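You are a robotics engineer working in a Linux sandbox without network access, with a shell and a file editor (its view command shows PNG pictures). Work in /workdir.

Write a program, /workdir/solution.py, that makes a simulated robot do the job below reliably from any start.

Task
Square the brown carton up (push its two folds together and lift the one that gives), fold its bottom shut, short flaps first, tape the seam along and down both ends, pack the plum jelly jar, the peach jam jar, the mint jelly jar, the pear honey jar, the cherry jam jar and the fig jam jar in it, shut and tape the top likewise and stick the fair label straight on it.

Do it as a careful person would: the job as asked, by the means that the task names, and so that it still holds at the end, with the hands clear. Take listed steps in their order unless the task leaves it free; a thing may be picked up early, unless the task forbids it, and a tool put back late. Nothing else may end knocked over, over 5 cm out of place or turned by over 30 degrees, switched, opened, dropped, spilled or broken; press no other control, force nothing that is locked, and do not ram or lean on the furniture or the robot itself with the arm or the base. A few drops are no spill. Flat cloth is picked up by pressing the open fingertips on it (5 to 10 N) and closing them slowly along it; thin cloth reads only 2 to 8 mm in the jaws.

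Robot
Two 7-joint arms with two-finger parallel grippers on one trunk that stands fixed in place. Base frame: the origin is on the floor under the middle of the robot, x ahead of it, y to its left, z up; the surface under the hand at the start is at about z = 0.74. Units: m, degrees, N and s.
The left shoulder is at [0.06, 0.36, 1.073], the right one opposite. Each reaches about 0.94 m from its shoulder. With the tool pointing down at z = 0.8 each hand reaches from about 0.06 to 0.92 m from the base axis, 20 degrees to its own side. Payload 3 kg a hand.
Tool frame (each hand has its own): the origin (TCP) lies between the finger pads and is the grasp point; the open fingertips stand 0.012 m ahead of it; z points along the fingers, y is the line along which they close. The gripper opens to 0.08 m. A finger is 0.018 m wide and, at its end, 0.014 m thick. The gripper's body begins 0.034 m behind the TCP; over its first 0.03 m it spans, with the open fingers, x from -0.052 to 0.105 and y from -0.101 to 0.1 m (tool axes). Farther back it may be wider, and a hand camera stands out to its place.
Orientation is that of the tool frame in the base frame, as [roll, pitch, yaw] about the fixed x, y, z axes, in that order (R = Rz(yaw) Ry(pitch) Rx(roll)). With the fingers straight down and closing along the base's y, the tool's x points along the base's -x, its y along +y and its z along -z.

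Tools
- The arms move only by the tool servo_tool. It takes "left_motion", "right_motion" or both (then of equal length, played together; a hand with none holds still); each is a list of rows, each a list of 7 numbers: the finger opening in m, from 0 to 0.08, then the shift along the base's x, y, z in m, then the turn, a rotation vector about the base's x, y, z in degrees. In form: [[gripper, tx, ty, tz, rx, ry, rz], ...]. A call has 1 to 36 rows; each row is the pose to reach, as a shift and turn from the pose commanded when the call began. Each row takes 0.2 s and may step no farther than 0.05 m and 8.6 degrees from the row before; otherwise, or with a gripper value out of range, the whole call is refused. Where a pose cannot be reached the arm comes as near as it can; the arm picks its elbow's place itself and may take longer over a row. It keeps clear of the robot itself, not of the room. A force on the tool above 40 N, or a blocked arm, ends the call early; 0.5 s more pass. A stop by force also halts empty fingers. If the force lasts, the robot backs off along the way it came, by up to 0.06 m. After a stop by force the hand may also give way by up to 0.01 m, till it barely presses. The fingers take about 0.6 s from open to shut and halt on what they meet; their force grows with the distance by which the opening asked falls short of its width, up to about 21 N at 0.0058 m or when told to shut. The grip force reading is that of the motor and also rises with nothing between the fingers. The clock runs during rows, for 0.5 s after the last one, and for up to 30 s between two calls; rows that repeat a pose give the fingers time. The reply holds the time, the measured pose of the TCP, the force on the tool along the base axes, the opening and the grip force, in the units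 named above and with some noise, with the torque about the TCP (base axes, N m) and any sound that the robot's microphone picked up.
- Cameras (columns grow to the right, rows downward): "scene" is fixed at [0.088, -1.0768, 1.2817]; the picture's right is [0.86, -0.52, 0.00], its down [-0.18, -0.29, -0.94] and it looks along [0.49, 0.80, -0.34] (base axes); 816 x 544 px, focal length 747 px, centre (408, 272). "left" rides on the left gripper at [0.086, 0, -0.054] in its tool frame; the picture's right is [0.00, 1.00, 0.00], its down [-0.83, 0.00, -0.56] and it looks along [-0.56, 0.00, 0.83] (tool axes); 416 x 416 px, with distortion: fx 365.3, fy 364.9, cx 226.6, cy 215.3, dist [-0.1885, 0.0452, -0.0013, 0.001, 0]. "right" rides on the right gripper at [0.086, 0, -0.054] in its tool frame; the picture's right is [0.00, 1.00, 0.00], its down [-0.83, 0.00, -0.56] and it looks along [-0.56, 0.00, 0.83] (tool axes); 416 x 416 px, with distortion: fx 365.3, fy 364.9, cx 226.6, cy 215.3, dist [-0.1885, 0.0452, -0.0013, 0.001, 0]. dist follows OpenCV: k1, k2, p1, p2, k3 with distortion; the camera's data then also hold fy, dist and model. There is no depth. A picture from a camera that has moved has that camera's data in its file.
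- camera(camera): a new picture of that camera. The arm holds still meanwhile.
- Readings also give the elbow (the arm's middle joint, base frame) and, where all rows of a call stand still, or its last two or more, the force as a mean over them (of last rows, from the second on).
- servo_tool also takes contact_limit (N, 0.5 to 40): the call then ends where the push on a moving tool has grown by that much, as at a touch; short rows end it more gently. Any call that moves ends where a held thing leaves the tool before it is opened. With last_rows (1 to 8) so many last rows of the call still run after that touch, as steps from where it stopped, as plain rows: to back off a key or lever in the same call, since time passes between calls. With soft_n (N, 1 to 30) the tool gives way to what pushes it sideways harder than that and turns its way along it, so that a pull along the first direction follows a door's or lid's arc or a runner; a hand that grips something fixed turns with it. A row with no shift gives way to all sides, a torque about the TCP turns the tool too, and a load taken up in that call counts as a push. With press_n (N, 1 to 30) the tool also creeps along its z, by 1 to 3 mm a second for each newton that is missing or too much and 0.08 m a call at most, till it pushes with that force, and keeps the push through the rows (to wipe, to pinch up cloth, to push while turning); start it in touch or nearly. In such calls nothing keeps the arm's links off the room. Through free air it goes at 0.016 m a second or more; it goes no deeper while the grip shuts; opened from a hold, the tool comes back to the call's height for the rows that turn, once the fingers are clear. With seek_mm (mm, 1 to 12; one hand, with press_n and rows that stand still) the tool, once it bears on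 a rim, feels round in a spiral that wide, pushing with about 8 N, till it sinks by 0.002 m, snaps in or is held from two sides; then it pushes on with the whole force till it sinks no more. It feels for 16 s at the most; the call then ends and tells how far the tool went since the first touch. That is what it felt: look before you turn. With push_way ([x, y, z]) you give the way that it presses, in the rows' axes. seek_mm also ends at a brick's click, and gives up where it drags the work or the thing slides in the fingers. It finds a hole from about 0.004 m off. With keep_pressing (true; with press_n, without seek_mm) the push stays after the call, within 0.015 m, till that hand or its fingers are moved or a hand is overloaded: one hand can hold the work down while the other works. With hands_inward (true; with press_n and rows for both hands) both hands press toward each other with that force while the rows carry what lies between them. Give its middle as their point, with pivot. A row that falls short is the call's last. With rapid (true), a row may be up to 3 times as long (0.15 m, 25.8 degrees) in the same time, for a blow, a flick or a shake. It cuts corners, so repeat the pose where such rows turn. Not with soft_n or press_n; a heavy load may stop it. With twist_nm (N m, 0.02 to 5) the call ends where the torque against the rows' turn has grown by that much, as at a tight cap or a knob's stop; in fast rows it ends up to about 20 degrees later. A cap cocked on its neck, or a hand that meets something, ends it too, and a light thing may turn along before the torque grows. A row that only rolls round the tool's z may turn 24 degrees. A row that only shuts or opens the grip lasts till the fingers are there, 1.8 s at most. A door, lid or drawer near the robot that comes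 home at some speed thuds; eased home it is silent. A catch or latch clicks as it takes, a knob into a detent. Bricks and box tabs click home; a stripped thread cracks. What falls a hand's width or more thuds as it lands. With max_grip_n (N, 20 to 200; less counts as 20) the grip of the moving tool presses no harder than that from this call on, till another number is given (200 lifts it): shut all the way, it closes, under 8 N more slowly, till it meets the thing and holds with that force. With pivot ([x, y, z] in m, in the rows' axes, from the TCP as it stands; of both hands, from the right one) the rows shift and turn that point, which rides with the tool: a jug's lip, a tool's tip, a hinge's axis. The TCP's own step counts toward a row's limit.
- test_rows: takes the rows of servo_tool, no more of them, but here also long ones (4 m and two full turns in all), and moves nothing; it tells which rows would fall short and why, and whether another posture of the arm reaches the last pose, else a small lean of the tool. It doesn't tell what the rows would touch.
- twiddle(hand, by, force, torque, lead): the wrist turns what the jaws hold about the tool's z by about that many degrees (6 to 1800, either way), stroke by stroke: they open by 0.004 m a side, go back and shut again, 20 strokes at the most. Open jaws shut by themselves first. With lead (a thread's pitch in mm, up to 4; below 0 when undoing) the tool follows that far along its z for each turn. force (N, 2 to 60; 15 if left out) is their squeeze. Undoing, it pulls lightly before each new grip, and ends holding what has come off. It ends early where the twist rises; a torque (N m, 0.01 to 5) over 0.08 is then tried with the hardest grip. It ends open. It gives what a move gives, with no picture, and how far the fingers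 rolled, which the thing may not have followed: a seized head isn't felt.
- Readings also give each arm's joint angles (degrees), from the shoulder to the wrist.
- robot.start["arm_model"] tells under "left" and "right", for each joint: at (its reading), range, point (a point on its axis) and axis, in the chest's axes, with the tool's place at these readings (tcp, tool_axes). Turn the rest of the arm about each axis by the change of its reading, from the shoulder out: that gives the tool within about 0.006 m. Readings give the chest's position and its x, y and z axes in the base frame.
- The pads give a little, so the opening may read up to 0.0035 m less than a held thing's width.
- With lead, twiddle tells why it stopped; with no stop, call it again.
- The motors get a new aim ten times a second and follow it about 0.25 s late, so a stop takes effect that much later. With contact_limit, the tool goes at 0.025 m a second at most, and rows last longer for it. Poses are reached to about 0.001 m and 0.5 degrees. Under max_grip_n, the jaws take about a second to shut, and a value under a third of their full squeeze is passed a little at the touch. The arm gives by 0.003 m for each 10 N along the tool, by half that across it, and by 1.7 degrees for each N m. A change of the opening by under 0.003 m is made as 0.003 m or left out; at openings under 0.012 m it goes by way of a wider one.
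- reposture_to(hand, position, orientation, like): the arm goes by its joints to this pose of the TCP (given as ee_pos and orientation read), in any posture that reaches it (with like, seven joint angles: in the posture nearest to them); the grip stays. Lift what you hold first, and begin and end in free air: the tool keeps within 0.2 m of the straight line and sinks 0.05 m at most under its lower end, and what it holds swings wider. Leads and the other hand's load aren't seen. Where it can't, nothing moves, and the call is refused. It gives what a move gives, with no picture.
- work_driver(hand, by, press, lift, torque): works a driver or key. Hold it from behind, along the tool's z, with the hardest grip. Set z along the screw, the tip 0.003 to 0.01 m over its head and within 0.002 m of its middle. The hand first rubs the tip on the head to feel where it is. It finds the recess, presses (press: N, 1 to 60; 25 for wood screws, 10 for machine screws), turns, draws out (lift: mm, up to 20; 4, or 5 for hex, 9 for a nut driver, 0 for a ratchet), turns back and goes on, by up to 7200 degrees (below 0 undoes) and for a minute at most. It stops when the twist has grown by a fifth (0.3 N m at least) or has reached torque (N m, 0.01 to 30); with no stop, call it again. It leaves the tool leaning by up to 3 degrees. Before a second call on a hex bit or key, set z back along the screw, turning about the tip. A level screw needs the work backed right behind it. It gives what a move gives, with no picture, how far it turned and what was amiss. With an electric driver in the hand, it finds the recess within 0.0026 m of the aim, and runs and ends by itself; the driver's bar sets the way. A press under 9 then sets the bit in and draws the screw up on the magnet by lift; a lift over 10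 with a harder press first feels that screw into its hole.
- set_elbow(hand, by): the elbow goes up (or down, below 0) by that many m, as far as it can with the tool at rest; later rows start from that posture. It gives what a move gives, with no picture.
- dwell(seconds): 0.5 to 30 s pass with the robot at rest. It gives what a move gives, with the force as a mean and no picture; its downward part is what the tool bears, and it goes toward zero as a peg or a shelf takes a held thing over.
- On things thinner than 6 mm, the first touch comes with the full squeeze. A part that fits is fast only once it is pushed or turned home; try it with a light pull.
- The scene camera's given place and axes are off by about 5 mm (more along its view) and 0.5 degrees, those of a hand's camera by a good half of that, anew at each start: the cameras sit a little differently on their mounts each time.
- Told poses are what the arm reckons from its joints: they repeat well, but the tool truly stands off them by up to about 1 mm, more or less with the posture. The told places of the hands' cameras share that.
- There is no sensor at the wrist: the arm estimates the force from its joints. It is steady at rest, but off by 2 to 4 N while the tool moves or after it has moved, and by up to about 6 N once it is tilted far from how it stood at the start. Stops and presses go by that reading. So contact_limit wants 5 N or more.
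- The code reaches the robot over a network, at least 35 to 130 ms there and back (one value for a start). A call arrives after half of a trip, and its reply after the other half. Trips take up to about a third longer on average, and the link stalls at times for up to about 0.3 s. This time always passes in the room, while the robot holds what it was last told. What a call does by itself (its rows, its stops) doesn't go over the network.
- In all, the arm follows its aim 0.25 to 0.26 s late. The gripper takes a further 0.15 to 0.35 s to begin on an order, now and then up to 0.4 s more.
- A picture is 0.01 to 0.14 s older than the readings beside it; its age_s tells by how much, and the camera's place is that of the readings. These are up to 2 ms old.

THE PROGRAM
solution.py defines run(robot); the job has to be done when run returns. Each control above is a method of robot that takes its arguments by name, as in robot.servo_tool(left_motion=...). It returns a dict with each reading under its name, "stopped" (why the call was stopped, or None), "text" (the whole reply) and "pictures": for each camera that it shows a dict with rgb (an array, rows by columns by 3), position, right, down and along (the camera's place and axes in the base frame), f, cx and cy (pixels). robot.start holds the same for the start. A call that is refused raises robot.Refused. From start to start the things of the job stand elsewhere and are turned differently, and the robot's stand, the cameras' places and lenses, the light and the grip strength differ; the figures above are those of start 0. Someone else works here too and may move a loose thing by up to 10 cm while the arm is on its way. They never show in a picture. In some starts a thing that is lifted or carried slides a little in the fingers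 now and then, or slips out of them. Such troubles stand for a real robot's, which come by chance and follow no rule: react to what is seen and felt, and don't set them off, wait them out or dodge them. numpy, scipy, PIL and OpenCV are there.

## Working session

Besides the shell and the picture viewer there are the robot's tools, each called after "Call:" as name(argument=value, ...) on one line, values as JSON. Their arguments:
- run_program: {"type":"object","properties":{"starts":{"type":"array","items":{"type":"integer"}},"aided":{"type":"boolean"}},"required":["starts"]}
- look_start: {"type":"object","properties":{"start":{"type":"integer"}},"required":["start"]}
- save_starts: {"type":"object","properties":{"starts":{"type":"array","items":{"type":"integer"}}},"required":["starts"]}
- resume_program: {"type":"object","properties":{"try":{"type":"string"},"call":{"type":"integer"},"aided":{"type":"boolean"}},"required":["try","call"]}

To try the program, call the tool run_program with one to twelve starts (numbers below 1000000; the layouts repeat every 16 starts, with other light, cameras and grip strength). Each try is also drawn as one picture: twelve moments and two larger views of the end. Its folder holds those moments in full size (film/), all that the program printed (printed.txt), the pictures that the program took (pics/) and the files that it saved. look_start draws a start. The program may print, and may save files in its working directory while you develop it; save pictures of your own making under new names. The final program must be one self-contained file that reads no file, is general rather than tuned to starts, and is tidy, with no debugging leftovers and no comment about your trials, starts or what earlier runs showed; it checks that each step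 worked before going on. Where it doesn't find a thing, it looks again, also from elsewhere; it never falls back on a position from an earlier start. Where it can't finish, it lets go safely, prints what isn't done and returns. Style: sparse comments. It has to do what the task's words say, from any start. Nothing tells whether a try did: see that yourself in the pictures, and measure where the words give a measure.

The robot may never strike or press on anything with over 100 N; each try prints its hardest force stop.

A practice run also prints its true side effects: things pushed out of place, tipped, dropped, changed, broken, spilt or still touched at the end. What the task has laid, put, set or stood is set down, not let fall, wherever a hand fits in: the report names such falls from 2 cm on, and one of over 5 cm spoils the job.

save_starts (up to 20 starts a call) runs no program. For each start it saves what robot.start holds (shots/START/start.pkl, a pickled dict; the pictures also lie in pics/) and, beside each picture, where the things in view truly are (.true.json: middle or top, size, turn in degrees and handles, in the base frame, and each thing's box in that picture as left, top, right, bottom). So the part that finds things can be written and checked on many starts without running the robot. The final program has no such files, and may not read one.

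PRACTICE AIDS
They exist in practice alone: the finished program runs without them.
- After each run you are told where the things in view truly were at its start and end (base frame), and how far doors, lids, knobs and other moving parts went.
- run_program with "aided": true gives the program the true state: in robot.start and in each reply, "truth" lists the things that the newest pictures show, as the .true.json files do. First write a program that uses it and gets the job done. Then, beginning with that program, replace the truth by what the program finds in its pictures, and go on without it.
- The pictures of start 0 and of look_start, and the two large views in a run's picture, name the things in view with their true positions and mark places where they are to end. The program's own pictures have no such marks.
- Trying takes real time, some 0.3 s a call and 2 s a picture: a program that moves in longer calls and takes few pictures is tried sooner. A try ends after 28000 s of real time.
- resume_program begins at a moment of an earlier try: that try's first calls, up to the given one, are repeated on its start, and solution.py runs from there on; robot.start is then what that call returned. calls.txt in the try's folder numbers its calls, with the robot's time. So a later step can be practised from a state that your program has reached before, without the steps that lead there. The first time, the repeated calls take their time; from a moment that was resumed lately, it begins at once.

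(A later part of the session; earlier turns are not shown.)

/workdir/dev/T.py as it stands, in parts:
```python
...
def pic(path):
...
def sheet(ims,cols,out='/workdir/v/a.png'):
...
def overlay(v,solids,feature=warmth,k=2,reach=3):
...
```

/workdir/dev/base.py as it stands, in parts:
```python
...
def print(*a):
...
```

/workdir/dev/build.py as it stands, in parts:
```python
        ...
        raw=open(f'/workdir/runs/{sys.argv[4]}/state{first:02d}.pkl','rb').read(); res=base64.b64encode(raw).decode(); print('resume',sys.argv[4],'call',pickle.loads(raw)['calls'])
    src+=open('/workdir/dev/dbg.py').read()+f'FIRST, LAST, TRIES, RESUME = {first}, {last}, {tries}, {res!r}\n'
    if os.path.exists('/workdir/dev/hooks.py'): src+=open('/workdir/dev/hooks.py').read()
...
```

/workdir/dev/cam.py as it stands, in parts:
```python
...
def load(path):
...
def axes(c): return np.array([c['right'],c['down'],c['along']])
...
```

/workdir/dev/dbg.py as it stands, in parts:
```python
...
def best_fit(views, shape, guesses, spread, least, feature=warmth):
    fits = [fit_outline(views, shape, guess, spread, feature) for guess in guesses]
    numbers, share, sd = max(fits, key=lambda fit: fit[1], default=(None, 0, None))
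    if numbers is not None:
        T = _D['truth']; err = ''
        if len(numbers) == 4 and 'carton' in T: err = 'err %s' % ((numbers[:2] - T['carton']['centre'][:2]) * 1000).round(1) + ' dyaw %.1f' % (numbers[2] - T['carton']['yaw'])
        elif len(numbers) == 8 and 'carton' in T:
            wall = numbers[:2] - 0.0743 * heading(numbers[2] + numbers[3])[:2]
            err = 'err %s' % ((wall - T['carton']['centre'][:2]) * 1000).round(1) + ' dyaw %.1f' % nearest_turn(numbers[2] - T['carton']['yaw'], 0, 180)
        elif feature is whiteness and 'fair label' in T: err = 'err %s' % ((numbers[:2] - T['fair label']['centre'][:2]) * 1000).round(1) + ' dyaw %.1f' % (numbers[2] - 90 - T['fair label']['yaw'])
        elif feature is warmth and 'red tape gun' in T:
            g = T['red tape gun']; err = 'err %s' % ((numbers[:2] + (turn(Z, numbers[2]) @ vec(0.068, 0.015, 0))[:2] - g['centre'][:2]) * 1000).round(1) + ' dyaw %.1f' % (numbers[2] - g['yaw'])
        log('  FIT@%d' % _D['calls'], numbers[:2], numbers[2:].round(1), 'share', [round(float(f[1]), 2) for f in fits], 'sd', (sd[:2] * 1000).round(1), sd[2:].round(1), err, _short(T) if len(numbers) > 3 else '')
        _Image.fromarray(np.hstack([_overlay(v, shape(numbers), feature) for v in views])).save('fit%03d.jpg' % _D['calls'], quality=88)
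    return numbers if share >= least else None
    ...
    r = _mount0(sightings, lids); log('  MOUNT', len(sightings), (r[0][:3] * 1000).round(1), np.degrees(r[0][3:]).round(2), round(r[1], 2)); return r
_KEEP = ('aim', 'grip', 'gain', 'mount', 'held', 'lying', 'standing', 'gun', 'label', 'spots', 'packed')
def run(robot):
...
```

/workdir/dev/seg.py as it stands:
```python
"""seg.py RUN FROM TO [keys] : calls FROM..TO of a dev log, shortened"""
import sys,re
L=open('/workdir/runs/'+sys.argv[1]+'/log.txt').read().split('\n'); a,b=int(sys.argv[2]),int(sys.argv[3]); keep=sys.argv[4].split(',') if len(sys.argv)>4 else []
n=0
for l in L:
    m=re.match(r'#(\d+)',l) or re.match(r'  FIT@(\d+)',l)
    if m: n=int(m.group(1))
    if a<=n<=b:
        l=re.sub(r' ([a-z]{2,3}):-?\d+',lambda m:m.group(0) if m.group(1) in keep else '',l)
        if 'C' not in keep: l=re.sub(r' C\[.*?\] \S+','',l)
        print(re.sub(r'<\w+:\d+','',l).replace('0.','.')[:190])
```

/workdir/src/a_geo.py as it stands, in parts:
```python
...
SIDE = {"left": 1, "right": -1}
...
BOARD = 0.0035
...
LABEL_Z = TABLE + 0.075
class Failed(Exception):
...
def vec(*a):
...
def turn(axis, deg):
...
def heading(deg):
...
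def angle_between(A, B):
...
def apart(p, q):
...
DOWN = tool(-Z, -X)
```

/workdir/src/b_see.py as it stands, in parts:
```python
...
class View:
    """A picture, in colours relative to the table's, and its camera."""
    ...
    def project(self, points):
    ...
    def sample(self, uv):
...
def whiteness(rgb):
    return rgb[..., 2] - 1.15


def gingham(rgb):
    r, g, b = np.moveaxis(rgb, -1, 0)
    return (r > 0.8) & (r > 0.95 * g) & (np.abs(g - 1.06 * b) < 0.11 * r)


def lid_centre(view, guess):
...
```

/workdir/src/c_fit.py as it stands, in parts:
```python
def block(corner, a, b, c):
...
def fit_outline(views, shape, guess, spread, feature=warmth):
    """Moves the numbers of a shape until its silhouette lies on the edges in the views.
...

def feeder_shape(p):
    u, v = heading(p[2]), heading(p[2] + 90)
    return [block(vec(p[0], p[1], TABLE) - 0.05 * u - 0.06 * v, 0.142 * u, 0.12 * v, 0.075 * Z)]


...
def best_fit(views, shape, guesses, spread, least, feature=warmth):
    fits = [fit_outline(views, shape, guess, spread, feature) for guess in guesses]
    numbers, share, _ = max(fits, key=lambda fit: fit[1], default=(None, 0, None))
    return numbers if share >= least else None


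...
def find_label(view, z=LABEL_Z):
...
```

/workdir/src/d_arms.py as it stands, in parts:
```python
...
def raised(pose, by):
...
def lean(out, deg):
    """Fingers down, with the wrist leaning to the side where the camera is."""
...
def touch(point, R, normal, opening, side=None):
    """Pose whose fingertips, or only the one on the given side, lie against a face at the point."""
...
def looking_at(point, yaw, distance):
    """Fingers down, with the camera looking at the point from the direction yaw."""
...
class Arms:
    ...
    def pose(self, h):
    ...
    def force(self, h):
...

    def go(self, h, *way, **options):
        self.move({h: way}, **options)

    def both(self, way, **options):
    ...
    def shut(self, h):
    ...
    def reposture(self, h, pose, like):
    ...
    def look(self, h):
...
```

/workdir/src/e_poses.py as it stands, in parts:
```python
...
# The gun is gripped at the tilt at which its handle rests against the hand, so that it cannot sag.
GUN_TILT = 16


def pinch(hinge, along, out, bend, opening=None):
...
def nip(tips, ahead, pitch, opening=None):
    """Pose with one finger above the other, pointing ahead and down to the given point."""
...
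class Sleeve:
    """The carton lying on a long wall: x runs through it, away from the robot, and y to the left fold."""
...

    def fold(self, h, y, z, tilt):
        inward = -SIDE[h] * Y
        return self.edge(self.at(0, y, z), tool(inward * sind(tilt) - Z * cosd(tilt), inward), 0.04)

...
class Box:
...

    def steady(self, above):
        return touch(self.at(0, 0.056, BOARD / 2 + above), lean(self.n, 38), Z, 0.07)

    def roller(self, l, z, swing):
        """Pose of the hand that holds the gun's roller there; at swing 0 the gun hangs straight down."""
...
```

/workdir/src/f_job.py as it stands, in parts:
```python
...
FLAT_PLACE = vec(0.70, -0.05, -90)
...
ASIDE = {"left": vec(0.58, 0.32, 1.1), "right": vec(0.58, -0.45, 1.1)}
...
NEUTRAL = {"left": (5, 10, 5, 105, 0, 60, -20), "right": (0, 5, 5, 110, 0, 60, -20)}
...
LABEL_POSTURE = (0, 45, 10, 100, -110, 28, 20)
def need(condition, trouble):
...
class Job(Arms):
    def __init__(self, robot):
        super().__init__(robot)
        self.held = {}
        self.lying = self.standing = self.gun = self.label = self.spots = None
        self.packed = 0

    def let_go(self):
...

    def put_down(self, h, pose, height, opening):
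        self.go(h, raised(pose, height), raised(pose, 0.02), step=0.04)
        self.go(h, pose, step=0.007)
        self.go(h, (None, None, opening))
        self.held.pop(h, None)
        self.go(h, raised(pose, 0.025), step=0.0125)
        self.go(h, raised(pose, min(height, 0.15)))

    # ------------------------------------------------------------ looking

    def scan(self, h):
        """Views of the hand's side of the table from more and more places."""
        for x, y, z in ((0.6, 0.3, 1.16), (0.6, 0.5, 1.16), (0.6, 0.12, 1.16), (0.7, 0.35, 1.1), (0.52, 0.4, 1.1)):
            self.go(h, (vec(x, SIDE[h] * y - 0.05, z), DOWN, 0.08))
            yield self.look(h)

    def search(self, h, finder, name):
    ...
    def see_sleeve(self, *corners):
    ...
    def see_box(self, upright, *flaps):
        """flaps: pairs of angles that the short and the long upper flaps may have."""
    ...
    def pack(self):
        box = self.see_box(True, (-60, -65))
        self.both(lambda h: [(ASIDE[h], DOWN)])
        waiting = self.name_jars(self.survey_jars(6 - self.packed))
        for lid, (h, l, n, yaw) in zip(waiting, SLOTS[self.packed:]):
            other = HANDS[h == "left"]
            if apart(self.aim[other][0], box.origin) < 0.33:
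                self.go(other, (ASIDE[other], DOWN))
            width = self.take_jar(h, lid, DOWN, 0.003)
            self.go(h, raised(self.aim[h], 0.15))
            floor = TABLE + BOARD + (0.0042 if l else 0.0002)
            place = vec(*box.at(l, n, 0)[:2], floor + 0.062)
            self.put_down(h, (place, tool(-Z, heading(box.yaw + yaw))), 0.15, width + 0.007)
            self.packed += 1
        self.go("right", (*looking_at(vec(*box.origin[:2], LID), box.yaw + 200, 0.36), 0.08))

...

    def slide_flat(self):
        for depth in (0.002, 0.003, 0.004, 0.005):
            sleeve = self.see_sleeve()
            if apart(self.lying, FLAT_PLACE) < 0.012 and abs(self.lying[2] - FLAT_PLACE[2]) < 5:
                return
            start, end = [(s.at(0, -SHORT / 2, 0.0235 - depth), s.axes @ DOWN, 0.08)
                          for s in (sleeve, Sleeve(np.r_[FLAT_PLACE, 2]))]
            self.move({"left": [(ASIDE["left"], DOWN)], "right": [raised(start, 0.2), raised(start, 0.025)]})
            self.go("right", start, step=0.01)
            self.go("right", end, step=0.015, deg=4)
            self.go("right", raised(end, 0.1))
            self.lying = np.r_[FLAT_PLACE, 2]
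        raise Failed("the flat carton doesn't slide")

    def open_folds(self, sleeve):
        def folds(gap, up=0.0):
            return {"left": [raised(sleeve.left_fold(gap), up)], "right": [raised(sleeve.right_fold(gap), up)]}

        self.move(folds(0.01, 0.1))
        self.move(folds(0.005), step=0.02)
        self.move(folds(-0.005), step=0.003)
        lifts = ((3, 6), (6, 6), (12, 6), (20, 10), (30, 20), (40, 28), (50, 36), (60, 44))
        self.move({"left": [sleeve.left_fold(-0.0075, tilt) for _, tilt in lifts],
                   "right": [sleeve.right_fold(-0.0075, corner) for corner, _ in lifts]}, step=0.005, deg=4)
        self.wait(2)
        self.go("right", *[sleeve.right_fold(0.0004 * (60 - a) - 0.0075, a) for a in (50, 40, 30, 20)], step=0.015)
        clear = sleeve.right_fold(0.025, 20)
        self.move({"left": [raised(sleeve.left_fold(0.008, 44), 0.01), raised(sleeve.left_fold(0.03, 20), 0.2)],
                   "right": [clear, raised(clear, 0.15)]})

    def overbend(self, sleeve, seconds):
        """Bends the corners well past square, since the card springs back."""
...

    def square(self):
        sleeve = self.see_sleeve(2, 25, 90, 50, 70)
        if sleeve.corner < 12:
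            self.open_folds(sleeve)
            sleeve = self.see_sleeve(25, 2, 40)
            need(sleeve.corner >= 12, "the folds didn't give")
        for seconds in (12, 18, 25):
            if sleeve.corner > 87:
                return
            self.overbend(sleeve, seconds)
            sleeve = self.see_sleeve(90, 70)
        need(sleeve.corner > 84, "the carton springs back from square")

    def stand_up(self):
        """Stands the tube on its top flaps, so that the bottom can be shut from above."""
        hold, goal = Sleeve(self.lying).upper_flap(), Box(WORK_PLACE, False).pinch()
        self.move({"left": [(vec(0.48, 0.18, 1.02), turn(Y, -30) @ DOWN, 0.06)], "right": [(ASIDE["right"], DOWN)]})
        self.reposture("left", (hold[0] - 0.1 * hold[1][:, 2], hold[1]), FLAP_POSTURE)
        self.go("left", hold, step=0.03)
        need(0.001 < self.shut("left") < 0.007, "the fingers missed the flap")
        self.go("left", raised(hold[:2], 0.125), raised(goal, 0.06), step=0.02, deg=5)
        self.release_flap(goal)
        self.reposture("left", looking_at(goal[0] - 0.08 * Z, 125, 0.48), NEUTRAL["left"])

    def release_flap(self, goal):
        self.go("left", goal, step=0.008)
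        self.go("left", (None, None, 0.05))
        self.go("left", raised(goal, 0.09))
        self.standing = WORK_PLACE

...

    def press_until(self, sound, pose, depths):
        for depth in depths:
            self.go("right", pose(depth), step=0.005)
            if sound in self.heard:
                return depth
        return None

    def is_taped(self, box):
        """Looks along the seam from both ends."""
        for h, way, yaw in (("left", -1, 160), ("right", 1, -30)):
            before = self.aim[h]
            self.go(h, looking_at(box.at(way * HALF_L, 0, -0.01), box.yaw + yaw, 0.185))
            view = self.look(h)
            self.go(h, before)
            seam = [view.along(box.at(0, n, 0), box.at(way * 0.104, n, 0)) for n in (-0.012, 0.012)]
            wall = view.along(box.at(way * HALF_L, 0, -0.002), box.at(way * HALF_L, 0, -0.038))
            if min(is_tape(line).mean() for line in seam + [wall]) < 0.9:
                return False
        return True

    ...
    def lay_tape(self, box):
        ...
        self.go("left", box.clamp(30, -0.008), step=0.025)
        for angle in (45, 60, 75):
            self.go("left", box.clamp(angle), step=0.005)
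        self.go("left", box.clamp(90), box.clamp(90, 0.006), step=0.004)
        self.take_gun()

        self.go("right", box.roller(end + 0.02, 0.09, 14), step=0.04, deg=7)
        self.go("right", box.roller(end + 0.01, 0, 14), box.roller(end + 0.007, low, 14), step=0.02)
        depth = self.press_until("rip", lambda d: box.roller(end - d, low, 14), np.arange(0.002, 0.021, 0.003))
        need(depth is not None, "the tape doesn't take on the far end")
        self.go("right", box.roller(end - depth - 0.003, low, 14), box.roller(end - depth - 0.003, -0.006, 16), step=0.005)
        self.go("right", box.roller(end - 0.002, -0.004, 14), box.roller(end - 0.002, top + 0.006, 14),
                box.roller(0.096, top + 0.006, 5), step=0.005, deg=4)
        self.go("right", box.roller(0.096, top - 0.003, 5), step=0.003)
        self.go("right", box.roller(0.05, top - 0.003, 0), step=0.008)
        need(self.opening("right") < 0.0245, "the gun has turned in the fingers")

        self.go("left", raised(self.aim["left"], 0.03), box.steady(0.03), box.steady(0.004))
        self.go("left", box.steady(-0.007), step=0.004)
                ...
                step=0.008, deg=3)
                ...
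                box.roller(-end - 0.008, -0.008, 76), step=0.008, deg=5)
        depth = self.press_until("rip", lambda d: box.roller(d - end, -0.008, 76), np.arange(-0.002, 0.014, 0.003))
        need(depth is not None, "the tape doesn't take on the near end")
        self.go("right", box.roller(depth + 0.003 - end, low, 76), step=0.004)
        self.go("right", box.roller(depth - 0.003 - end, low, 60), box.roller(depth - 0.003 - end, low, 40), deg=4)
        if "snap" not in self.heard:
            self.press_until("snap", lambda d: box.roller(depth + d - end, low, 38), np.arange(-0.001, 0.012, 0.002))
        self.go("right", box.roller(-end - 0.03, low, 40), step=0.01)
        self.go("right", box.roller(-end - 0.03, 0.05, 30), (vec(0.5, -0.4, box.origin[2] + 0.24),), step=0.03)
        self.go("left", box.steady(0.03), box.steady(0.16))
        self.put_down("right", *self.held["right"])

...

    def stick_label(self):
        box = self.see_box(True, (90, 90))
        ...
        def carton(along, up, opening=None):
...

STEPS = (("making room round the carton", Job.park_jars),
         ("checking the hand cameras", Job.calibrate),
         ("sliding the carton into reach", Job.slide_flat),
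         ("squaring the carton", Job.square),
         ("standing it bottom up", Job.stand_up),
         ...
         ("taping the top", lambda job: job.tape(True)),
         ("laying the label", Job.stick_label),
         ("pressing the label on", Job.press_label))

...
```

```bash
cd /workdir; cat > /tmp/t1.py <<'E'
exec(open('/workdir/dev/T.py').read())
import pickle
def held_label_shape(p, pose):
    """p: how far it has slid along and across the fingers, its turn between them, its droop."""
    R = pose[1] @ turn(Y, p[2]) @ turn(X, p[3])
    return [block(pose[0] + pose[1] @ vec(p[1], 0, p[0] - 0.003) - 0.038 * R[:, 0], 0.076 * R[:, 0], 0.1 * R[:, 2], 0.0002 * R[:, 1])]
ims=[]
for run,r,l in (('061_start3',514,515),('061_start5',586,587),('061_start7',718,719),('060_start0',501,502)):
    import os
    sf=sorted(glob.glob(f'/workdir/runs/{run}/state*.pkl'))[-1]; st=pickle.load(open(sf,'rb'))
    c=pic(f'/workdir/runs/{run}/pics/{l}_left.png'); A=Rotation.from_matrix(np.array([c['right'],c['down'],c['along']])).as_matrix()
    C=np.array([[0,1,0],[-0.827,0,-0.562],[-0.562,0,0.827]]); R=Rotation.from_matrix(A.T@C).as_matrix(); p=np.array(c['position'])-R@vec(0.086,0,-0.054)
    v=View(pic(f'/workdir/runs/{run}/pics/{r}_right.png'),st['gain']['right'],st['mount']['right'])
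    for g in ((0,0,0,5),(0.015,0,0,5),(0,0,15,5),(0,0,-15,5),(0.01,0.01,0,20)):
        t=time.time(); n,sh,sd=fit_outline([v],lambda q:held_label_shape(q,(p,R)),g,(0.01,0.008,10,10),whiteness)
        print(run,p,n,round(sh,2),sd,round(time.time()-t,2))
    ims.append(overlay(v,held_label_shape(n,(p,R)),whiteness,k=2)[150:700,200:750])
sheet(ims,2)
E
python /tmp/t1.py
```

```text
061_start3 [ 0.6577 -0.0625  0.9287] [ 0.0061 -0.0001  4.7982 15.1395] 0.38 [0.0008 0.001  0.8067 0.8173] 0.01
061_start3 [ 0.6577 -0.0625  0.9287] [ 0.0087 -0.0002  0.5064  6.532 ] 0.51 [0.0006 0.0008 0.8019 0.6767] 0.01
061_start3 [ 0.6577 -0.0625  0.9287] [ 0.0062 -0.0003  5.0212 15.1387] 0.39 [0.0009 0.0009 0.8151 0.8322] 0.01
061_start3 [ 0.6577 -0.0625  0.9287] [ 0.0062  0.0002  4.5822 15.199 ] 0.38 [0.0008 0.001  0.7882 0.7872] 0.01
061_start3 [ 0.6577 -0.0625  0.9287] [ 0.0064  0.0006  4.7856 16.2078] 0.36 [0.0008 0.001  0.8886 0.8389] 0.01
061_start5 [ 0.6629 -0.0607  0.9289] [ 0.0041 -0.0012  0.2915  7.2134] 0.78 [0.0004 0.0007 0.5892 0.4059] 0.01
061_start5 [ 0.6629 -0.0607  0.9289] [ 0.0239 -0.0021  5.5029 18.42  ] 0.42 [0.001  0.0008 0.8121 0.745 ] 0.01
061_start5 [ 0.6629 -0.0607  0.9289] [ 0.0041 -0.0013  0.3968  7.2038] 0.79 [0.0004 0.0007 0.5953 0.4093] 0.01
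061_start5 [ 0.6629 -0.0607  0.9289] [ 0.0041 -0.0011  0.2202  7.21  ] 0.78 [0.0004 0.0007 0.5916 0.4078] 0.01
061_start5 [ 0.6629 -0.0607  0.9289] [ 0.0017  0.0001  4.4429 17.0705] 0.44 [0.0008 0.0012 0.8743 0.7786] 0.01
061_start7 [ 0.6612 -0.0612  0.9283] [-0.0001  0.0062  1.7459  4.1699] 0.03 [0.01   0.002  8.8177 9.6771] 0.01
061_start7 [ 0.6612 -0.0612  0.9283] [ 0.0265 -0.0022  3.1617  5.1507] 0.01 [0.0029 0.0069 9.6696 9.9968] 0.01
061_start7 [ 0.6612 -0.0612  0.9283] [ 0.      0.002  14.8488  5.5008] 0.03 [0.01   0.0035 8.7804 9.7009] 0.01
061_start7 [ 0.6612 -0.0612  0.9283] [ -0.0008  -0.0013 -15.5202   5.6353] 0.01 [0.0092 0.0047 9.66   9.4885] 0.01
061_start7 [ 0.6612 -0.0612  0.9283] [ 0.0087  0.0078 -0.791  19.9575] 0.04 [0.0052 0.0019 8.3476 9.8775] 0.01
060_start0 [ 0.6587 -0.063   0.9278] [ 0.0075 -0.0015  0.3099  6.493 ] 0.81 [0.0004 0.0007 0.5855 0.4223] 0.01
060_start0 [ 0.6587 -0.063   0.9278] [ 0.0076 -0.0015  0.2912  6.5172] 0.81 [0.0004 0.0007 0.5837 0.4207] 0.01
060_start0 [ 0.6587 -0.063   0.9278] [ 0.0075 -0.0016  0.4378  6.4807] 0.82 [0.0004 0.0007 0.5817 0.421 ] 0.01
060_start0 [ 0.6587 -0.063   0.9278] [ 0.0076 -0.0014  0.1987  6.5069] 0.76 [0.0005 0.0007 0.6174 0.4373] 0.01
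060_start0 [ 0.6587 -0.063   0.9278] [ 0.0055 -0.0007  4.5908 16.2671] 0.46 [0.0008 0.0011 0.8133 0.7565] 0.01
```

View /workdir/v/a.png

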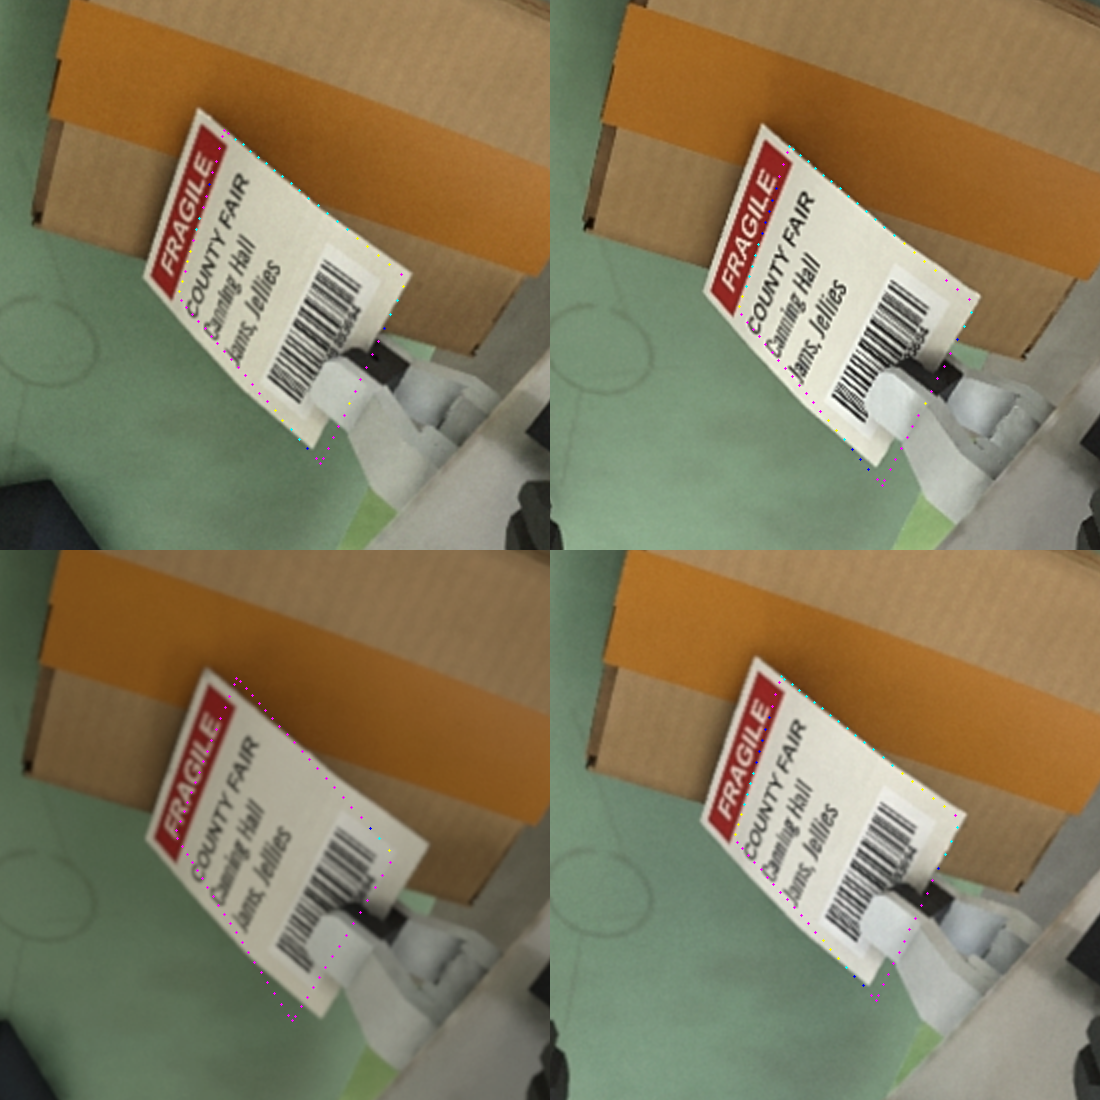

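```bash
cd /workdir; cat > /tmp/t1.py <<'E'
exec(open('/workdir/dev/T.py').read())
import pickle
def paper(rgb):
    r, g, b = np.moveaxis(rgb, -1, 0)
    return np.minimum(b - 0.7 * r, 2 * (r - 0.92 * g))
def held_label_shape(p, pose):
    R = pose[1] @ turn(Y, p[2])
    bend = pose[0] + pose[1] @ vec(p[1], 0, p[0]) + R @ vec(-0.038, 0, 0.025)
    return [block(bend, 0.076 * R[:, 0], way, 0.0002 * R[:, 1]) for way in (-0.025 * R[:, 2], 0.075 * R @ turn(X, p[3]) @ Z)]
ims=[]
for run,r,l in (('061_start3',514,515),('061_start5',586,587),('061_start7',718,719),('060_start0',501,502)):
    sf=sorted(glob.glob(f'/workdir/runs/{run}/state*.pkl'))[-1]; st=pickle.load(open(sf,'rb'))
    c=pic(f'/workdir/runs/{run}/pics/{l}_left.png'); A=Rotation.from_matrix(np.array([c['right'],c['down'],c['along']])).as_matrix()
    C=np.array([[0,1,0],[-0.827,0,-0.562],[-0.562,0,0.827]]); R=Rotation.from_matrix(A.T@C).as_matrix(); p=np.array(c['position'])-R@vec(0.086,0,-0.054)
    v=View(pic(f'/workdir/runs/{run}/pics/{r}_right.png'),st['gain']['right'],st['mount']['right'])
    fits=[]
    for g in ((0,0,0,8),(0.008,0,0,8),(0.016,0,0,8),(0,0,15,8),(0,0,-15,8),(0.01,0.01,0,8)):
        n,sh,sd=fit_outline([v],lambda q:held_label_shape(q,(p,R)),g,(0.01,0.008,10,3),paper); fits.append((sh,n))
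        print(run,n,round(sh,2),sd)
    n=max(fits,key=lambda f:f[0])[1]
    print(v.sample(v.project(np.array([[p+R@vec(0.03,0,0.05),p+R@vec(0.034,0,0.01)]]))))
    ims.append(overlay(v,held_label_shape(n,(p,R)),paper,k=2)[200:650,280:700])
sheet(ims,4)
E
python /tmp/t1.py
```

```text
061_start3 [ 0.0057 -0.0016  0.5691  8.4626] 0.89 [0.0004 0.0005 0.4603 0.4892]
061_start3 [ 0.0057 -0.0016  0.5538  8.4979] 0.88 [0.0004 0.0005 0.4639 0.4926]
061_start3 [ 0.0057 -0.0016  0.5632  8.5151] 0.88 [0.0004 0.0005 0.463  0.4945]
061_start3 [ 0.0057 -0.0016  0.62    8.4814] 0.89 [0.0004 0.0005 0.4622 0.4954]
061_start3 [ 0.0057 -0.0015  0.498   8.4729] 0.88 [0.0004 0.0005 0.4625 0.4854]
061_start3 [ 0.0057 -0.0015  0.5133  8.4859] 0.89 [0.0004 0.0005 0.4662 0.4883]
[[[1.4734 1.4624 1.3009]
  [1.4329 1.4179 1.2676]]]
061_start5 [ 0.0009 -0.003   0.6771  9.0962] 0.82 [0.0004 0.0005 0.485  0.5182]
061_start5 [ 0.0009 -0.003   0.6699  9.1138] 0.81 [0.0004 0.0005 0.4857 0.5194]
061_start5 [ 0.0009 -0.003   0.6654  9.122 ] 0.81 [0.0004 0.0005 0.4878 0.5244]
061_start5 [ 0.0009 -0.003   0.7408  9.0964] 0.83 [0.0005 0.0005 0.4864 0.5254]
061_start5 [ 0.0009 -0.003   0.6411  9.1062] 0.82 [0.0004 0.0005 0.4701 0.5132]
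061_start5 [ 0.001  -0.0029  0.6489  9.1561] 0.81 [0.0004 0.0005 0.4732 0.5177]
[[[1.6726 1.6638 1.5319]
  [1.1529 1.23   1.0759]]]
061_start7 [-0.0021 -0.0017  0.1323  7.4851] 0.86 [0.0004 0.0005 0.4839 0.5034]
061_start7 [-0.002  -0.0017  0.1521  7.5005] 0.86 [0.0004 0.0005 0.4798 0.5028]
061_start7 [-0.002  -0.0017  0.1299  7.5103] 0.86 [0.0004 0.0005 0.4809 0.5039]
061_start7 [-0.0021 -0.0017  0.1987  7.496 ] 0.86 [0.0004 0.0005 0.4799 0.5036]
061_start7 [-0.002  -0.0016  0.0783  7.4822] 0.86 [0.0004 0.0005 0.4853 0.5049]
061_start7 [-0.002  -0.0016  0.0972  7.503 ] 0.86 [0.0004 0.0005 0.4912 0.5048]
[[[1.2417 1.2152 1.0764]
  [1.2422 1.2188 1.0802]]]
060_start0 [ 0.0044 -0.003   0.7011  8.2688] 0.89 [0.0005 0.0005 0.4906 0.5465]
060_start0 [ 0.0045 -0.003   0.6631  8.2788] 0.89 [0.0005 0.0005 0.505  0.5494]
060_start0 [ 0.0045 -0.003   0.7243  8.3338] 0.89 [0.0005 0.0005 0.4936 0.5528]
060_start0 [ 0.0045 -0.0031  0.785   8.3094] 0.89 [0.0005 0.0005 0.4916 0.5524]
060_start0 [ 0.0044 -0.003   0.6278  8.2489] 0.89 [0.0004 0.0005 0.4915 0.5404]
060_start0 [ 0.0045 -0.0029  0.6496  8.2954] 0.89 [0.0005 0.0005 0.4977 0.5485]
[[[1.578  1.5643 1.4823]
  [1.3179 1.3744 1.2709]]]
```

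View /workdir/v/a.png

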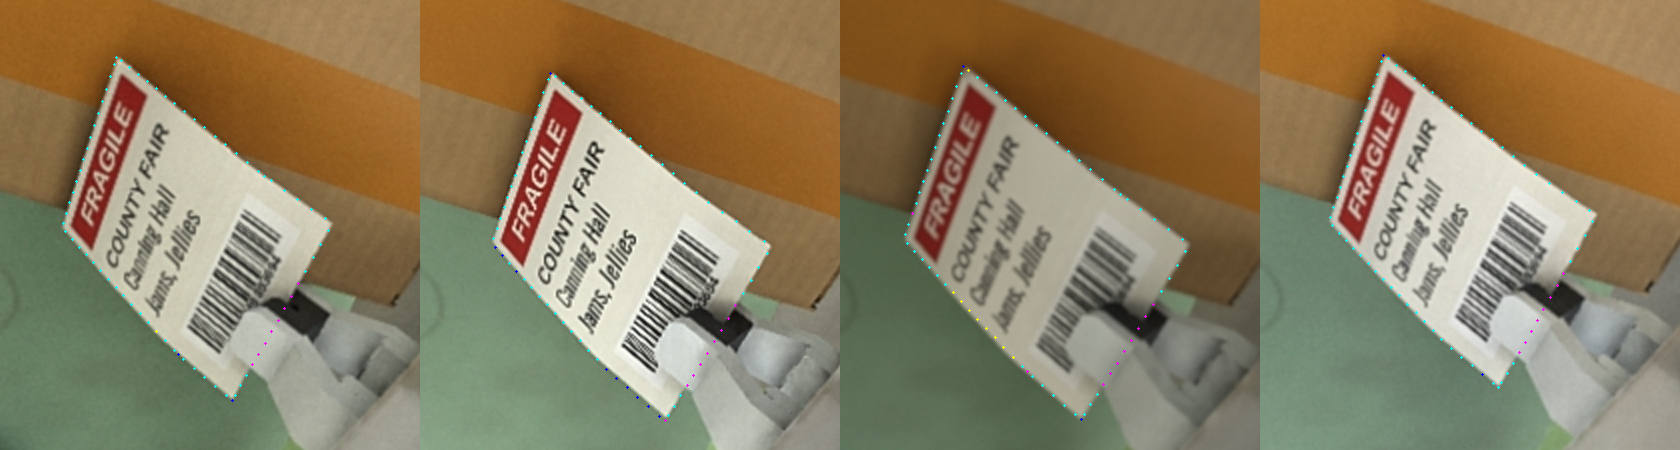

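```bash
cd /workdir; cp -r src /tmp/src_061; python - <<'E'
import re
def sub(f, a, b):
    s=open(f).read(); assert s.count(a)==1,(f,a[:50],s.count(a)); open(f,'w').write(s.replace(a,b))
B,C,D,P,J=['src/'+n for n in ('b_see.py','c_fit.py','d_arms.py','e_poses.py','f_job.py')]
sub(B,'''    return rgb[..., 2] - 1.15
''','''    return rgb[..., 2] - 1.1


def paperness(rgb):
    """Above zero on paper in any light, below zero on card, tape and the table."""
    r, g, b = np.moveaxis(rgb, -1, 0)
    return np.minimum(b - 0.7 * r, 2 * (r - 0.92 * g))
''')
sub(C,'''def feeder_shape(p):''','''def held_label_shape(p, hand):
    """p: its end's place along and across the fingers, its turn between them, its droop."""
    R = hand[1] @ turn(Y, p[2])
    bend = hand[0] + hand[1] @ vec(p[1], 0, p[0]) + R @ vec(-0.038, 0, 0.025)
    return [block(bend, 0.076 * R[:, 0], R @ way, 0.0002 * R[:, 1]) for way in (-0.025 * Z, 0.075 * turn(X, p[3]) @ Z)]


def feeder_shape(p):''')
sub(C,'''    fits = [fit_outline(views, shape, guess, spread, feature) for guess in guesses]
    numbers, share, _ = max(fits, key=lambda fit: fit[1], default=(None, 0, None))
''','''    """The first guess is the expected one; another has to fit clearly better."""
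    fits = [fit_outline(views, shape, guess, spread, feature) for guess in guesses]
    numbers, share, _ = max(fits, key=lambda fit: fit[1] + 0.06 * (fit is fits[0]), default=(None, 0, None))
''')
sub('dev/dbg.py','key=lambda fit: fit[1], default','key=lambda fit: fit[1] + 0.06 * (fit is fits[0]), default')
sub('dev/dbg.py',"if len(numbers) == 4 and 'carton' in T","if feature is paperness: err = 'held %s' % numbers\n        elif len(numbers) == 4 and 'carton' in T")
sub(D,'''    def go(self, h, *way, **options):''','''    def lower(self, h, pose, limit):
        """Goes slowly to the pose, or until the load is set down; returns how far above the pose it ends."""
        try:
            self.go(h, pose, step=0.004, contact_limit=limit)
        except Failed as stop:
            if "as much as was asked" not in str(stop):
                raise
        return self.aim[h][0][2] - pose[0][2]

    def go(self, h, *way, **options):''')
sub(P,'''    def fold(self, h, y, z, tilt):''','''    def on_flat(self, h, press):
        y, z = (0.06, 0.0086) if h == "left" else (-0.2, 0.0121)
        return touch(self.at(0, y, z - press), lean(SIDE[h] * self.axes[:, 1], 0), Z, 0.08)

    def fold(self, h, y, z, tilt):''')
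sub(P,'''    def steady(self, above):
        return touch(self.at(0, 0.056, BOARD / 2 + above), lean(self.n, 38), Z, 0.07)
''','''    def steady(self, above, tilt=38):
        return touch(self.at(0.03, 0.056, BOARD / 2 + above), lean(self.n, tilt), Z, 0.07)

    def pin_label(self, above):
        return touch(self.at(0.038, LABEL_N, BOARD / 2 + above), lean(self.l, 18), Z, 0.03)
''')
sub(P,'''GUN_TILT = 16
''','''GUN_TILT = 16
LABEL_N = 0.034
''')
s=open(J).read()
def cut(a,b):
    i=s.index(a); j=s.index(b,i); return s[i:j]
s=s.replace(cut('    def put_down(','    # ------------------------------------------------------------ looking'),'''    def put_down(self, h, pose, height, opening, slow=0.02):
        self.go(h, raised(pose, height), raised(pose, slow), step=0.04)
        need(self.lower(h, pose, 10) < 0.018, "something is in the way")
        self.go(h, (None, None, opening))
        self.held.pop(h, None)
        self.go(h, raised(self.aim[h], 0.025), step=0.0125)
        self.go(h, raised(pose, min(height, 0.15)))

''')
s=s.replace(cut('    def slide_flat(','    def open_folds('),'''    def slide_flat(self):
        """Both hands press on the flat carton and slide it to where they reach its folds."""
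        for press in (0.003, 0.003, 0.004, 0.005, 0.005):
            sleeve = self.see_sleeve()
            if apart(self.lying, FLAT_PLACE) < 0.012 and abs(self.lying[2] - FLAT_PLACE[2]) < 4:
                return sleeve
            way = [Sleeve(p) for p in np.linspace(self.lying, np.r_[FLAT_PLACE, 2], 7)]
            self.both(lambda h: [sleeve.on_flat(h, -0.15), sleeve.on_flat(h, -0.02)])
            self.both(lambda h: [sleeve.on_flat(h, -0.004)], step=0.008)
            self.both(lambda h: [sleeve.on_flat(h, press)], step=0.0015)
            self.both(lambda h: [place.on_flat(h, press) for place in way[1:]], step=0.008, deg=3)
            self.both(lambda h: [way[-1].on_flat(h, -0.1)])
            self.lying = np.r_[FLAT_PLACE, 2]
        raise Failed("the flat carton doesn't slide")

''')
s=s.replace(cut('    def square(','    def stand_up('),'''    def square(self):
        if self.lying is None or self.see_sleeve(2, 25, 90, 50, 70).corner < 12:
            self.open_folds(self.slide_flat())
            need(self.see_sleeve(25, 2, 40).corner >= 12, "the folds didn't give")
        for seconds in (12, 18, 25):
            if self.lying[3] > 87:
                return
            self.overbend(Sleeve(self.lying), seconds)
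            self.see_sleeve(90, 70)
        need(self.lying[3] > 84, "the carton springs back from square")

''')
s=s.replace('''        self.go("left", goal, step=0.008)
        self.go("left", (None, None, 0.05))
''','''        self.go("left", raised(goal, 0.015), step=0.015)
        self.lower("left", goal, 7)
        self.go("left", (None, None, 0.05))
''')
s=s.replace(cut('    def press_until(','    def is_taped('),'''    def press_until(self, sound, pose, depths, box, limit):
        """Presses the gun on an end wall, step by step, until the sound comes or the push has grown to the limit."""
        before = self.force("right")
        for depth in depths:
            self.go("right", pose(depth), step=0.005)
            if sound in self.heard or abs((self.force("right") - before) @ box.l) > limit:
                return depth
        raise Failed("the gun doesn't reach the carton's end")

''')
s=s.replace('''np.arange(0.002, 0.021, 0.003))
        need(depth is not None, "the tape doesn't take on the far end")
''','''np.arange(0.002, 0.024, 0.003), box, 8)
''')
s=s.replace('''        depth = self.press_until("rip", lambda d: box.roller(d - end, -0.008, 76), np.arange(-0.002, 0.014, 0.003))
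        need(depth is not None, "the tape doesn't take on the near end")
''','''        self.go("left", box.steady(-0.007, 8), deg=5)
        depth = self.press_until("rip", lambda d: box.roller(d - end, -0.008, 76), np.arange(-0.002, 0.017, 0.003), box, 4.5)
''')
s=s.replace('''np.arange(-0.001, 0.012, 0.002))''','''np.arange(-0.001, 0.016, 0.002), box, 6)''')
s=s.replace('''        self.go("right", box.roller(-end - 0.03, low, 40), step=0.01)
        self.go("right", box.roller(-end - 0.03, 0.05, 30), (vec(0.5, -0.4, box.origin[2] + 0.24),), step=0.03)
        self.go("left", box.steady(0.03), box.steady(0.16))
''','''        self.go("right", box.roller(-end - 0.03, low, 40), step=0.01)
        self.go("right", box.roller(-end - 0.03, 0.05, 30), (vec(0.5, -0.4, box.origin[2] + 0.24),), step=0.03)
        self.go("left", box.steady(0.03, 8), box.steady(0.16, 8))
''')
s=s.replace(cut('    def stick_label(','STEPS = ('),'''    def peel_label(self):
        self.go("left", looking_at(vec(*self.label[:2], LABEL_Z), 180, 0.26))
        seen = find_label(self.look("left"))
        self.label = self.search("left", find_label, "label") if seen is None else seen
        ahead = heading(self.label[2])

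        def at(along, up, pitch, opening=None):
            return nip(vec(*self.label[:2], LABEL_Z + up) + along * ahead, ahead, pitch, opening)

        self.go("left", (at(-0.1, 0.15, 40)[0], None, 0.03))
        self.reposture("left", at(-0.08, 0.07, 40), LABEL_POSTURE)
        self.go("left", at(-0.063, 0.019, 40), at(-0.032, -0.003, 40), at(-0.032, 0.0055, 40), step=0.012)
        self.shut("left")
        self.go("left", at(-0.033, 0.012, 42), at(-0.03, 0.028, 45), at(-0.018, 0.058, 45), step=0.005)
        self.go("left", at(-0.023, 0.1, 45), step=0.01)
        self.go("left", at(-0.04, 0.14, 45))

    def held_label(self, box):
        """How the label sits in the left hand, as the right camera sees it over the carton."""
        hover = nip(box.at(-0.009, LABEL_N, 0.087), box.l, 40, 0.0)
        if angle_between(self.aim["left"][1], hover[1]) > 60:
            self.reposture("left", raised(hover, 0.1), LABEL_POSTURE)
        self.go("left", raised(hover, 0.035), hover, step=0.03, deg=6)
        for yaw in (-70, -50):
            self.go("right", (*looking_at(box.at(0.02, LABEL_N, 0.055), box.yaw + yaw, 0.25), 0.08))
            seat = best_fit([self.look("right")], lambda p: held_label_shape(p, self.pose("left")),
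                            [(0, 0, 0, 8), (0.012, 0, 15, 8), (0.012, 0, -15, 8)], (0.01, 0.008, 10, 3), 0.55, paperness)
            if seat is not None:
                return seat
        return None

    def lay_label(self, box, seat):
        """Lays it far end first; the right hand holds it down while the left finger comes off the glue."""
        def at(along, up, opening=None):
            p, R, _ = nip(box.at(along, LABEL_N, BOARD / 2 + up), box.l, 40)
            straight = R @ turn(Y, -seat[2])
            return p - 0.002 * R[:, 2] - straight @ vec(seat[1], 0, max(seat[0], -0.004)), straight, opening

        self.go("left", at(-0.009, 0.08), at(-0.009, 0.07))
        self.go("left", at(-0.015, 0.055), at(-0.022, 0.042), at(-0.028, 0.029), at(-0.031, 0.019), step=0.005)
        self.go("right", (box.pin_label(0.15)[0] + 0.04 * box.l, *box.pin_label(0)[1:]), box.pin_label(0.02))
        self.go("right", box.pin_label(-0.0035), step=0.004)
        self.go("left", at(-0.031, 0.022, 0.008), (), ())
        self.go("left", at(-0.047, 0.027), at(-0.066, 0.034), step=0.004)
        self.go("left", at(-0.09, 0.1), (ASIDE["left"],))
        self.go("right", box.pin_label(0.1))

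    def laid_label(self, box):
        for yaw, distance in ((180, 0.28), (230, 0.34)):
            self.go("right", (*looking_at(box.at(0, LABEL_N, 0), box.yaw + yaw, distance), 0.08))
            label = find_label(self.look("right"), box.origin[2] + BOARD / 2)
            if label is not None and apart(label, box.origin) < 0.1:
                return label
        return None

    def stick_label(self):
        box = self.see_box(True, (90, 90))
        self.both(lambda h: [(ASIDE[h], DOWN)])
        label = self.laid_label(box) if self.peeled else None
        if label is None:
            seat = self.held_label(box) if self.peeled else None
            if seat is None:
                self.go("right", (ASIDE["right"], DOWN))
                if self.peeled:
                    self.reposture("left", (ASIDE["left"], DOWN), NEUTRAL["left"])
                self.peeled = True
                self.peel_label()
                seat = self.held_label(box)
            need(seat is not None, "the label isn't in the fingers")
            self.lay_label(box, seat)
            label = self.laid_label(box)
            need(label is not None, "the label isn't on the carton")
        self.press_label(label, box.origin[2] + BOARD / 2)
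        need(abs(label[2] - box.yaw) < 4, "the label is askew")

    def press_label(self, label, top):
        for opening in (0.04, 0.0):
            presses = [(vec(*label[:2], top + 0.012) + along * heading(label[2]), turn(Z, label[2]) @ DOWN, opening)
                       for along in (0.0375, 0.0125, -0.0125, -0.0375)]
            self.go("right", raised(presses[0], 0.02), (), ())
            self.go("right", *[raised(press, z) for press in presses for z in (0.008, -0.0035, -0.0035, -0.0035, 0.008)], step=0.007)
        self.go("right", raised(self.aim["right"], 0.1), (ASIDE["right"], DOWN, 0.08))


''')
s=s.replace('self.packed = 0\n','self.packed, self.peeled = 0, False\n')
s=s.replace('''         ("sliding the carton into reach", Job.slide_flat),
''','').replace('''("laying the label", Job.stick_label),
         ("pressing the label on", Job.press_label))''','''("sticking the label on", Job.stick_label))''')
s=s.replace("0.15, width + 0.007)","0.15, width + 0.007, slow=0.075)")
open(J,'w').write(s)
sub('dev/dbg.py',"'packed')","'packed', 'peeled')")
E
python dev/seg.py 061_start5 256 300 | cut -c1-130
```

```text
#256 442s press_until:1054 | r [.468,-.074,1.023] F[1,1,-2] o.0221 m22/4 
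#257 443s press_until:1054 | r [.47,-.073,1.024] F[0,0,1] o.0221 m22/4 
#258 444s press_until:1054 | r [.472,-.074,1.024] F[-2,2,0] o.0221 m22/4 
    TEXT heard: snap
#259 445s lay_tape:1112 | r [.436,-.07,1.02] F[3,1,0] o.0221 m16/4 
#260 449s lay_tape:1113 | r [.5,-.4,1.145] F[3,2,0] o.0221 m38/4 
#261 450s lay_tape:1114 | l [.678,-.035,1.083] F[0,0,1] o.0699 m52/2 
#262 455s put_down:730 | r [.798,-.508,.784] F[1,0,-5] o.0221 m46/2 
#263 456s put_down:731 | r [.798,-.509,.764] F[-1,0,-3] o.0221 m43/2 
#264 458s put_down:732 | r [.798,-.509,.764] F[2,-1,0] o.0380 m43/2 
#265 459s put_down:734 | r [.798,-.509,.789] F[2,-2,1] o.0380 m46/2 
#266 460s put_down:735 | r [.798,-.508,.915] F[0,2,1] o.0380 m60/2 
#267 463s overlook:767 | l [.567,.054,1.224] F[1,1,1] o.0798 m63/4 | r [.566,-.25,1.222] F[1,0,0] o.0801 m68/4 
  FIT@269 [ .6734 -.0965] [-5.7 89.6 9.  9.  56.3 8. ] share [.87, .89, .76] sd [.2 .2] [.2 .2 8.  8.  7.5 . ] err [.5 .6] dyaw .3
#270 466s lay_tape:1082 | l [.599,-.088,1.049] F[1,-1,1] o.0798 m64/7 | r [.579,-.451,1.1] F[2,1,1] o.0801 m54/4 
#271 467s lay_tape:1083 | l [.599,-.088,.976] F[0,2,1] o.0798 m61/7 
#272 469s lay_tape:1085 | l [.599,-.088,.96] F[2,0,2] o.0720 m60/7 
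#273 470s lay_tape:1085 | l [.599,-.088,.949] F[1,2,2] o.0528 m60/7 
#274 471s lay_tape:1085 | l [.599,-.088,.936] F[2,1,1] o.0408 m59/7 
#275 473s lay_tape:1086 | l [.599,-.09,.92] F[2,3,10] o.0369 m58/7 
#276 475s take_gun:1039 | r [.798,-.509,.935] F[1,-1,0] o.0400 m45/4 
  FIT@277 [ .7671 -.5069] [-1.7] share [.75] sd [.6 .2] [.2] err [-1.5 -1.9] dyaw .3 
#278 477s take_gun:1039 | r [.8,-.508,.934] F[2,1,0] o.0400 m44/4 
  FIT@279 [ .7675 -.5072] [-1.7] share [.74] sd [.6 .2] [.2] err [-1.1 -2.2] dyaw .3 
#280 479s take_gun:1045 | r [.799,-.509,.795] F[1,0,1] o.0400 m46/2 
#281 480s take_gun:1046 | r [.8,-.508,.764] F[2,-1,0] o.0400 m42/2 
#282 482s shut:513 | r [.799,-.508,.764] F[-2,0,1] o.0221 m42/2 
#283 484s take_gun:1050 | r [.799,-.508,1.014] F[0,-1,-4] o.0221 m60/4 
#284 488s lay_tape:1089 | r [.804,-.106,1.172] F[2,0,0] o.0221 m51/4 
#285 490s lay_tape:1090 | r [.791,-.105,1.043] F[4,2,2] o.0221 m55/2 
#286 492s press_until:1054 | r [.782,-.104,1.043] F[5,1,-1] o.0221 m56/2 
#287 492s press_until:1054 | r [.78,-.104,1.043] F[7,0,0] o.0221 m57/2 
#288 493s press_until:1054 | r [.777,-.104,1.043] F[7,1,1] o.0221 m57/2 
    TEXT heard: rip
#289 495s lay_tape:1093 | r [.767,-.102,1.076] F[5,0,0] o.0224 m62/2 
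    TEXT heard: rip
#290 498s lay_tape:1094 | r [.787,-.104,1.101] F[1,0,-1] o.0221 m53/7 
#291 500s lay_tape:1096 | r [.787,-.105,1.1] F[3,0,14] o.0221 m53/7 
    TEXT heard: rip
#292 501s lay_tape:1097 | r [.758,-.102,1.098] F[5,0,16] o.0221 m51/7 
    TEXT heard: rip
#293 505s lay_tape:1100 | l [.679,-.033,.927] F[0,0,2] o.0697 m27/2 
#294 506s lay_tape:1101 | l [.68,-.032,.921] F[0,0,10] o.0699 m27/2 
#295 512s lay_tape:1102 | r [.542,-.08,1.097] F[4,0,12] o.0221 m36/4 
    TEXT heard: rip, rip, rip, rip
#296 519s lay_tape:1104 | r [.384,-.064,.972] F[2,2,1] o.0221 m6/4 q[-30,-16,60,167,140,79,-53] 
#297 520s press_until:1054 | r [.389,-.065,.972] F[-2,2,0] o.0221 m7/4 q[-31,-14,60,167,139,78,-53] 
    TEXT heard: rip
#298 522s lay_tape:1108 | r [.392,-.065,.94] F[-4,2,1] o.0221 m10/4 q[-36,2,61,164,134,74,-65] 
    TEXT heard: rip
#299 525s lay_tape:1109 | r [.463,-.072,1.021] F[2,1,1] o.0221 m20/4 
#300 526s press_until:1054 | r [.47,-.073,1.024] F[3,0,0] o.0221 m22/4 
```

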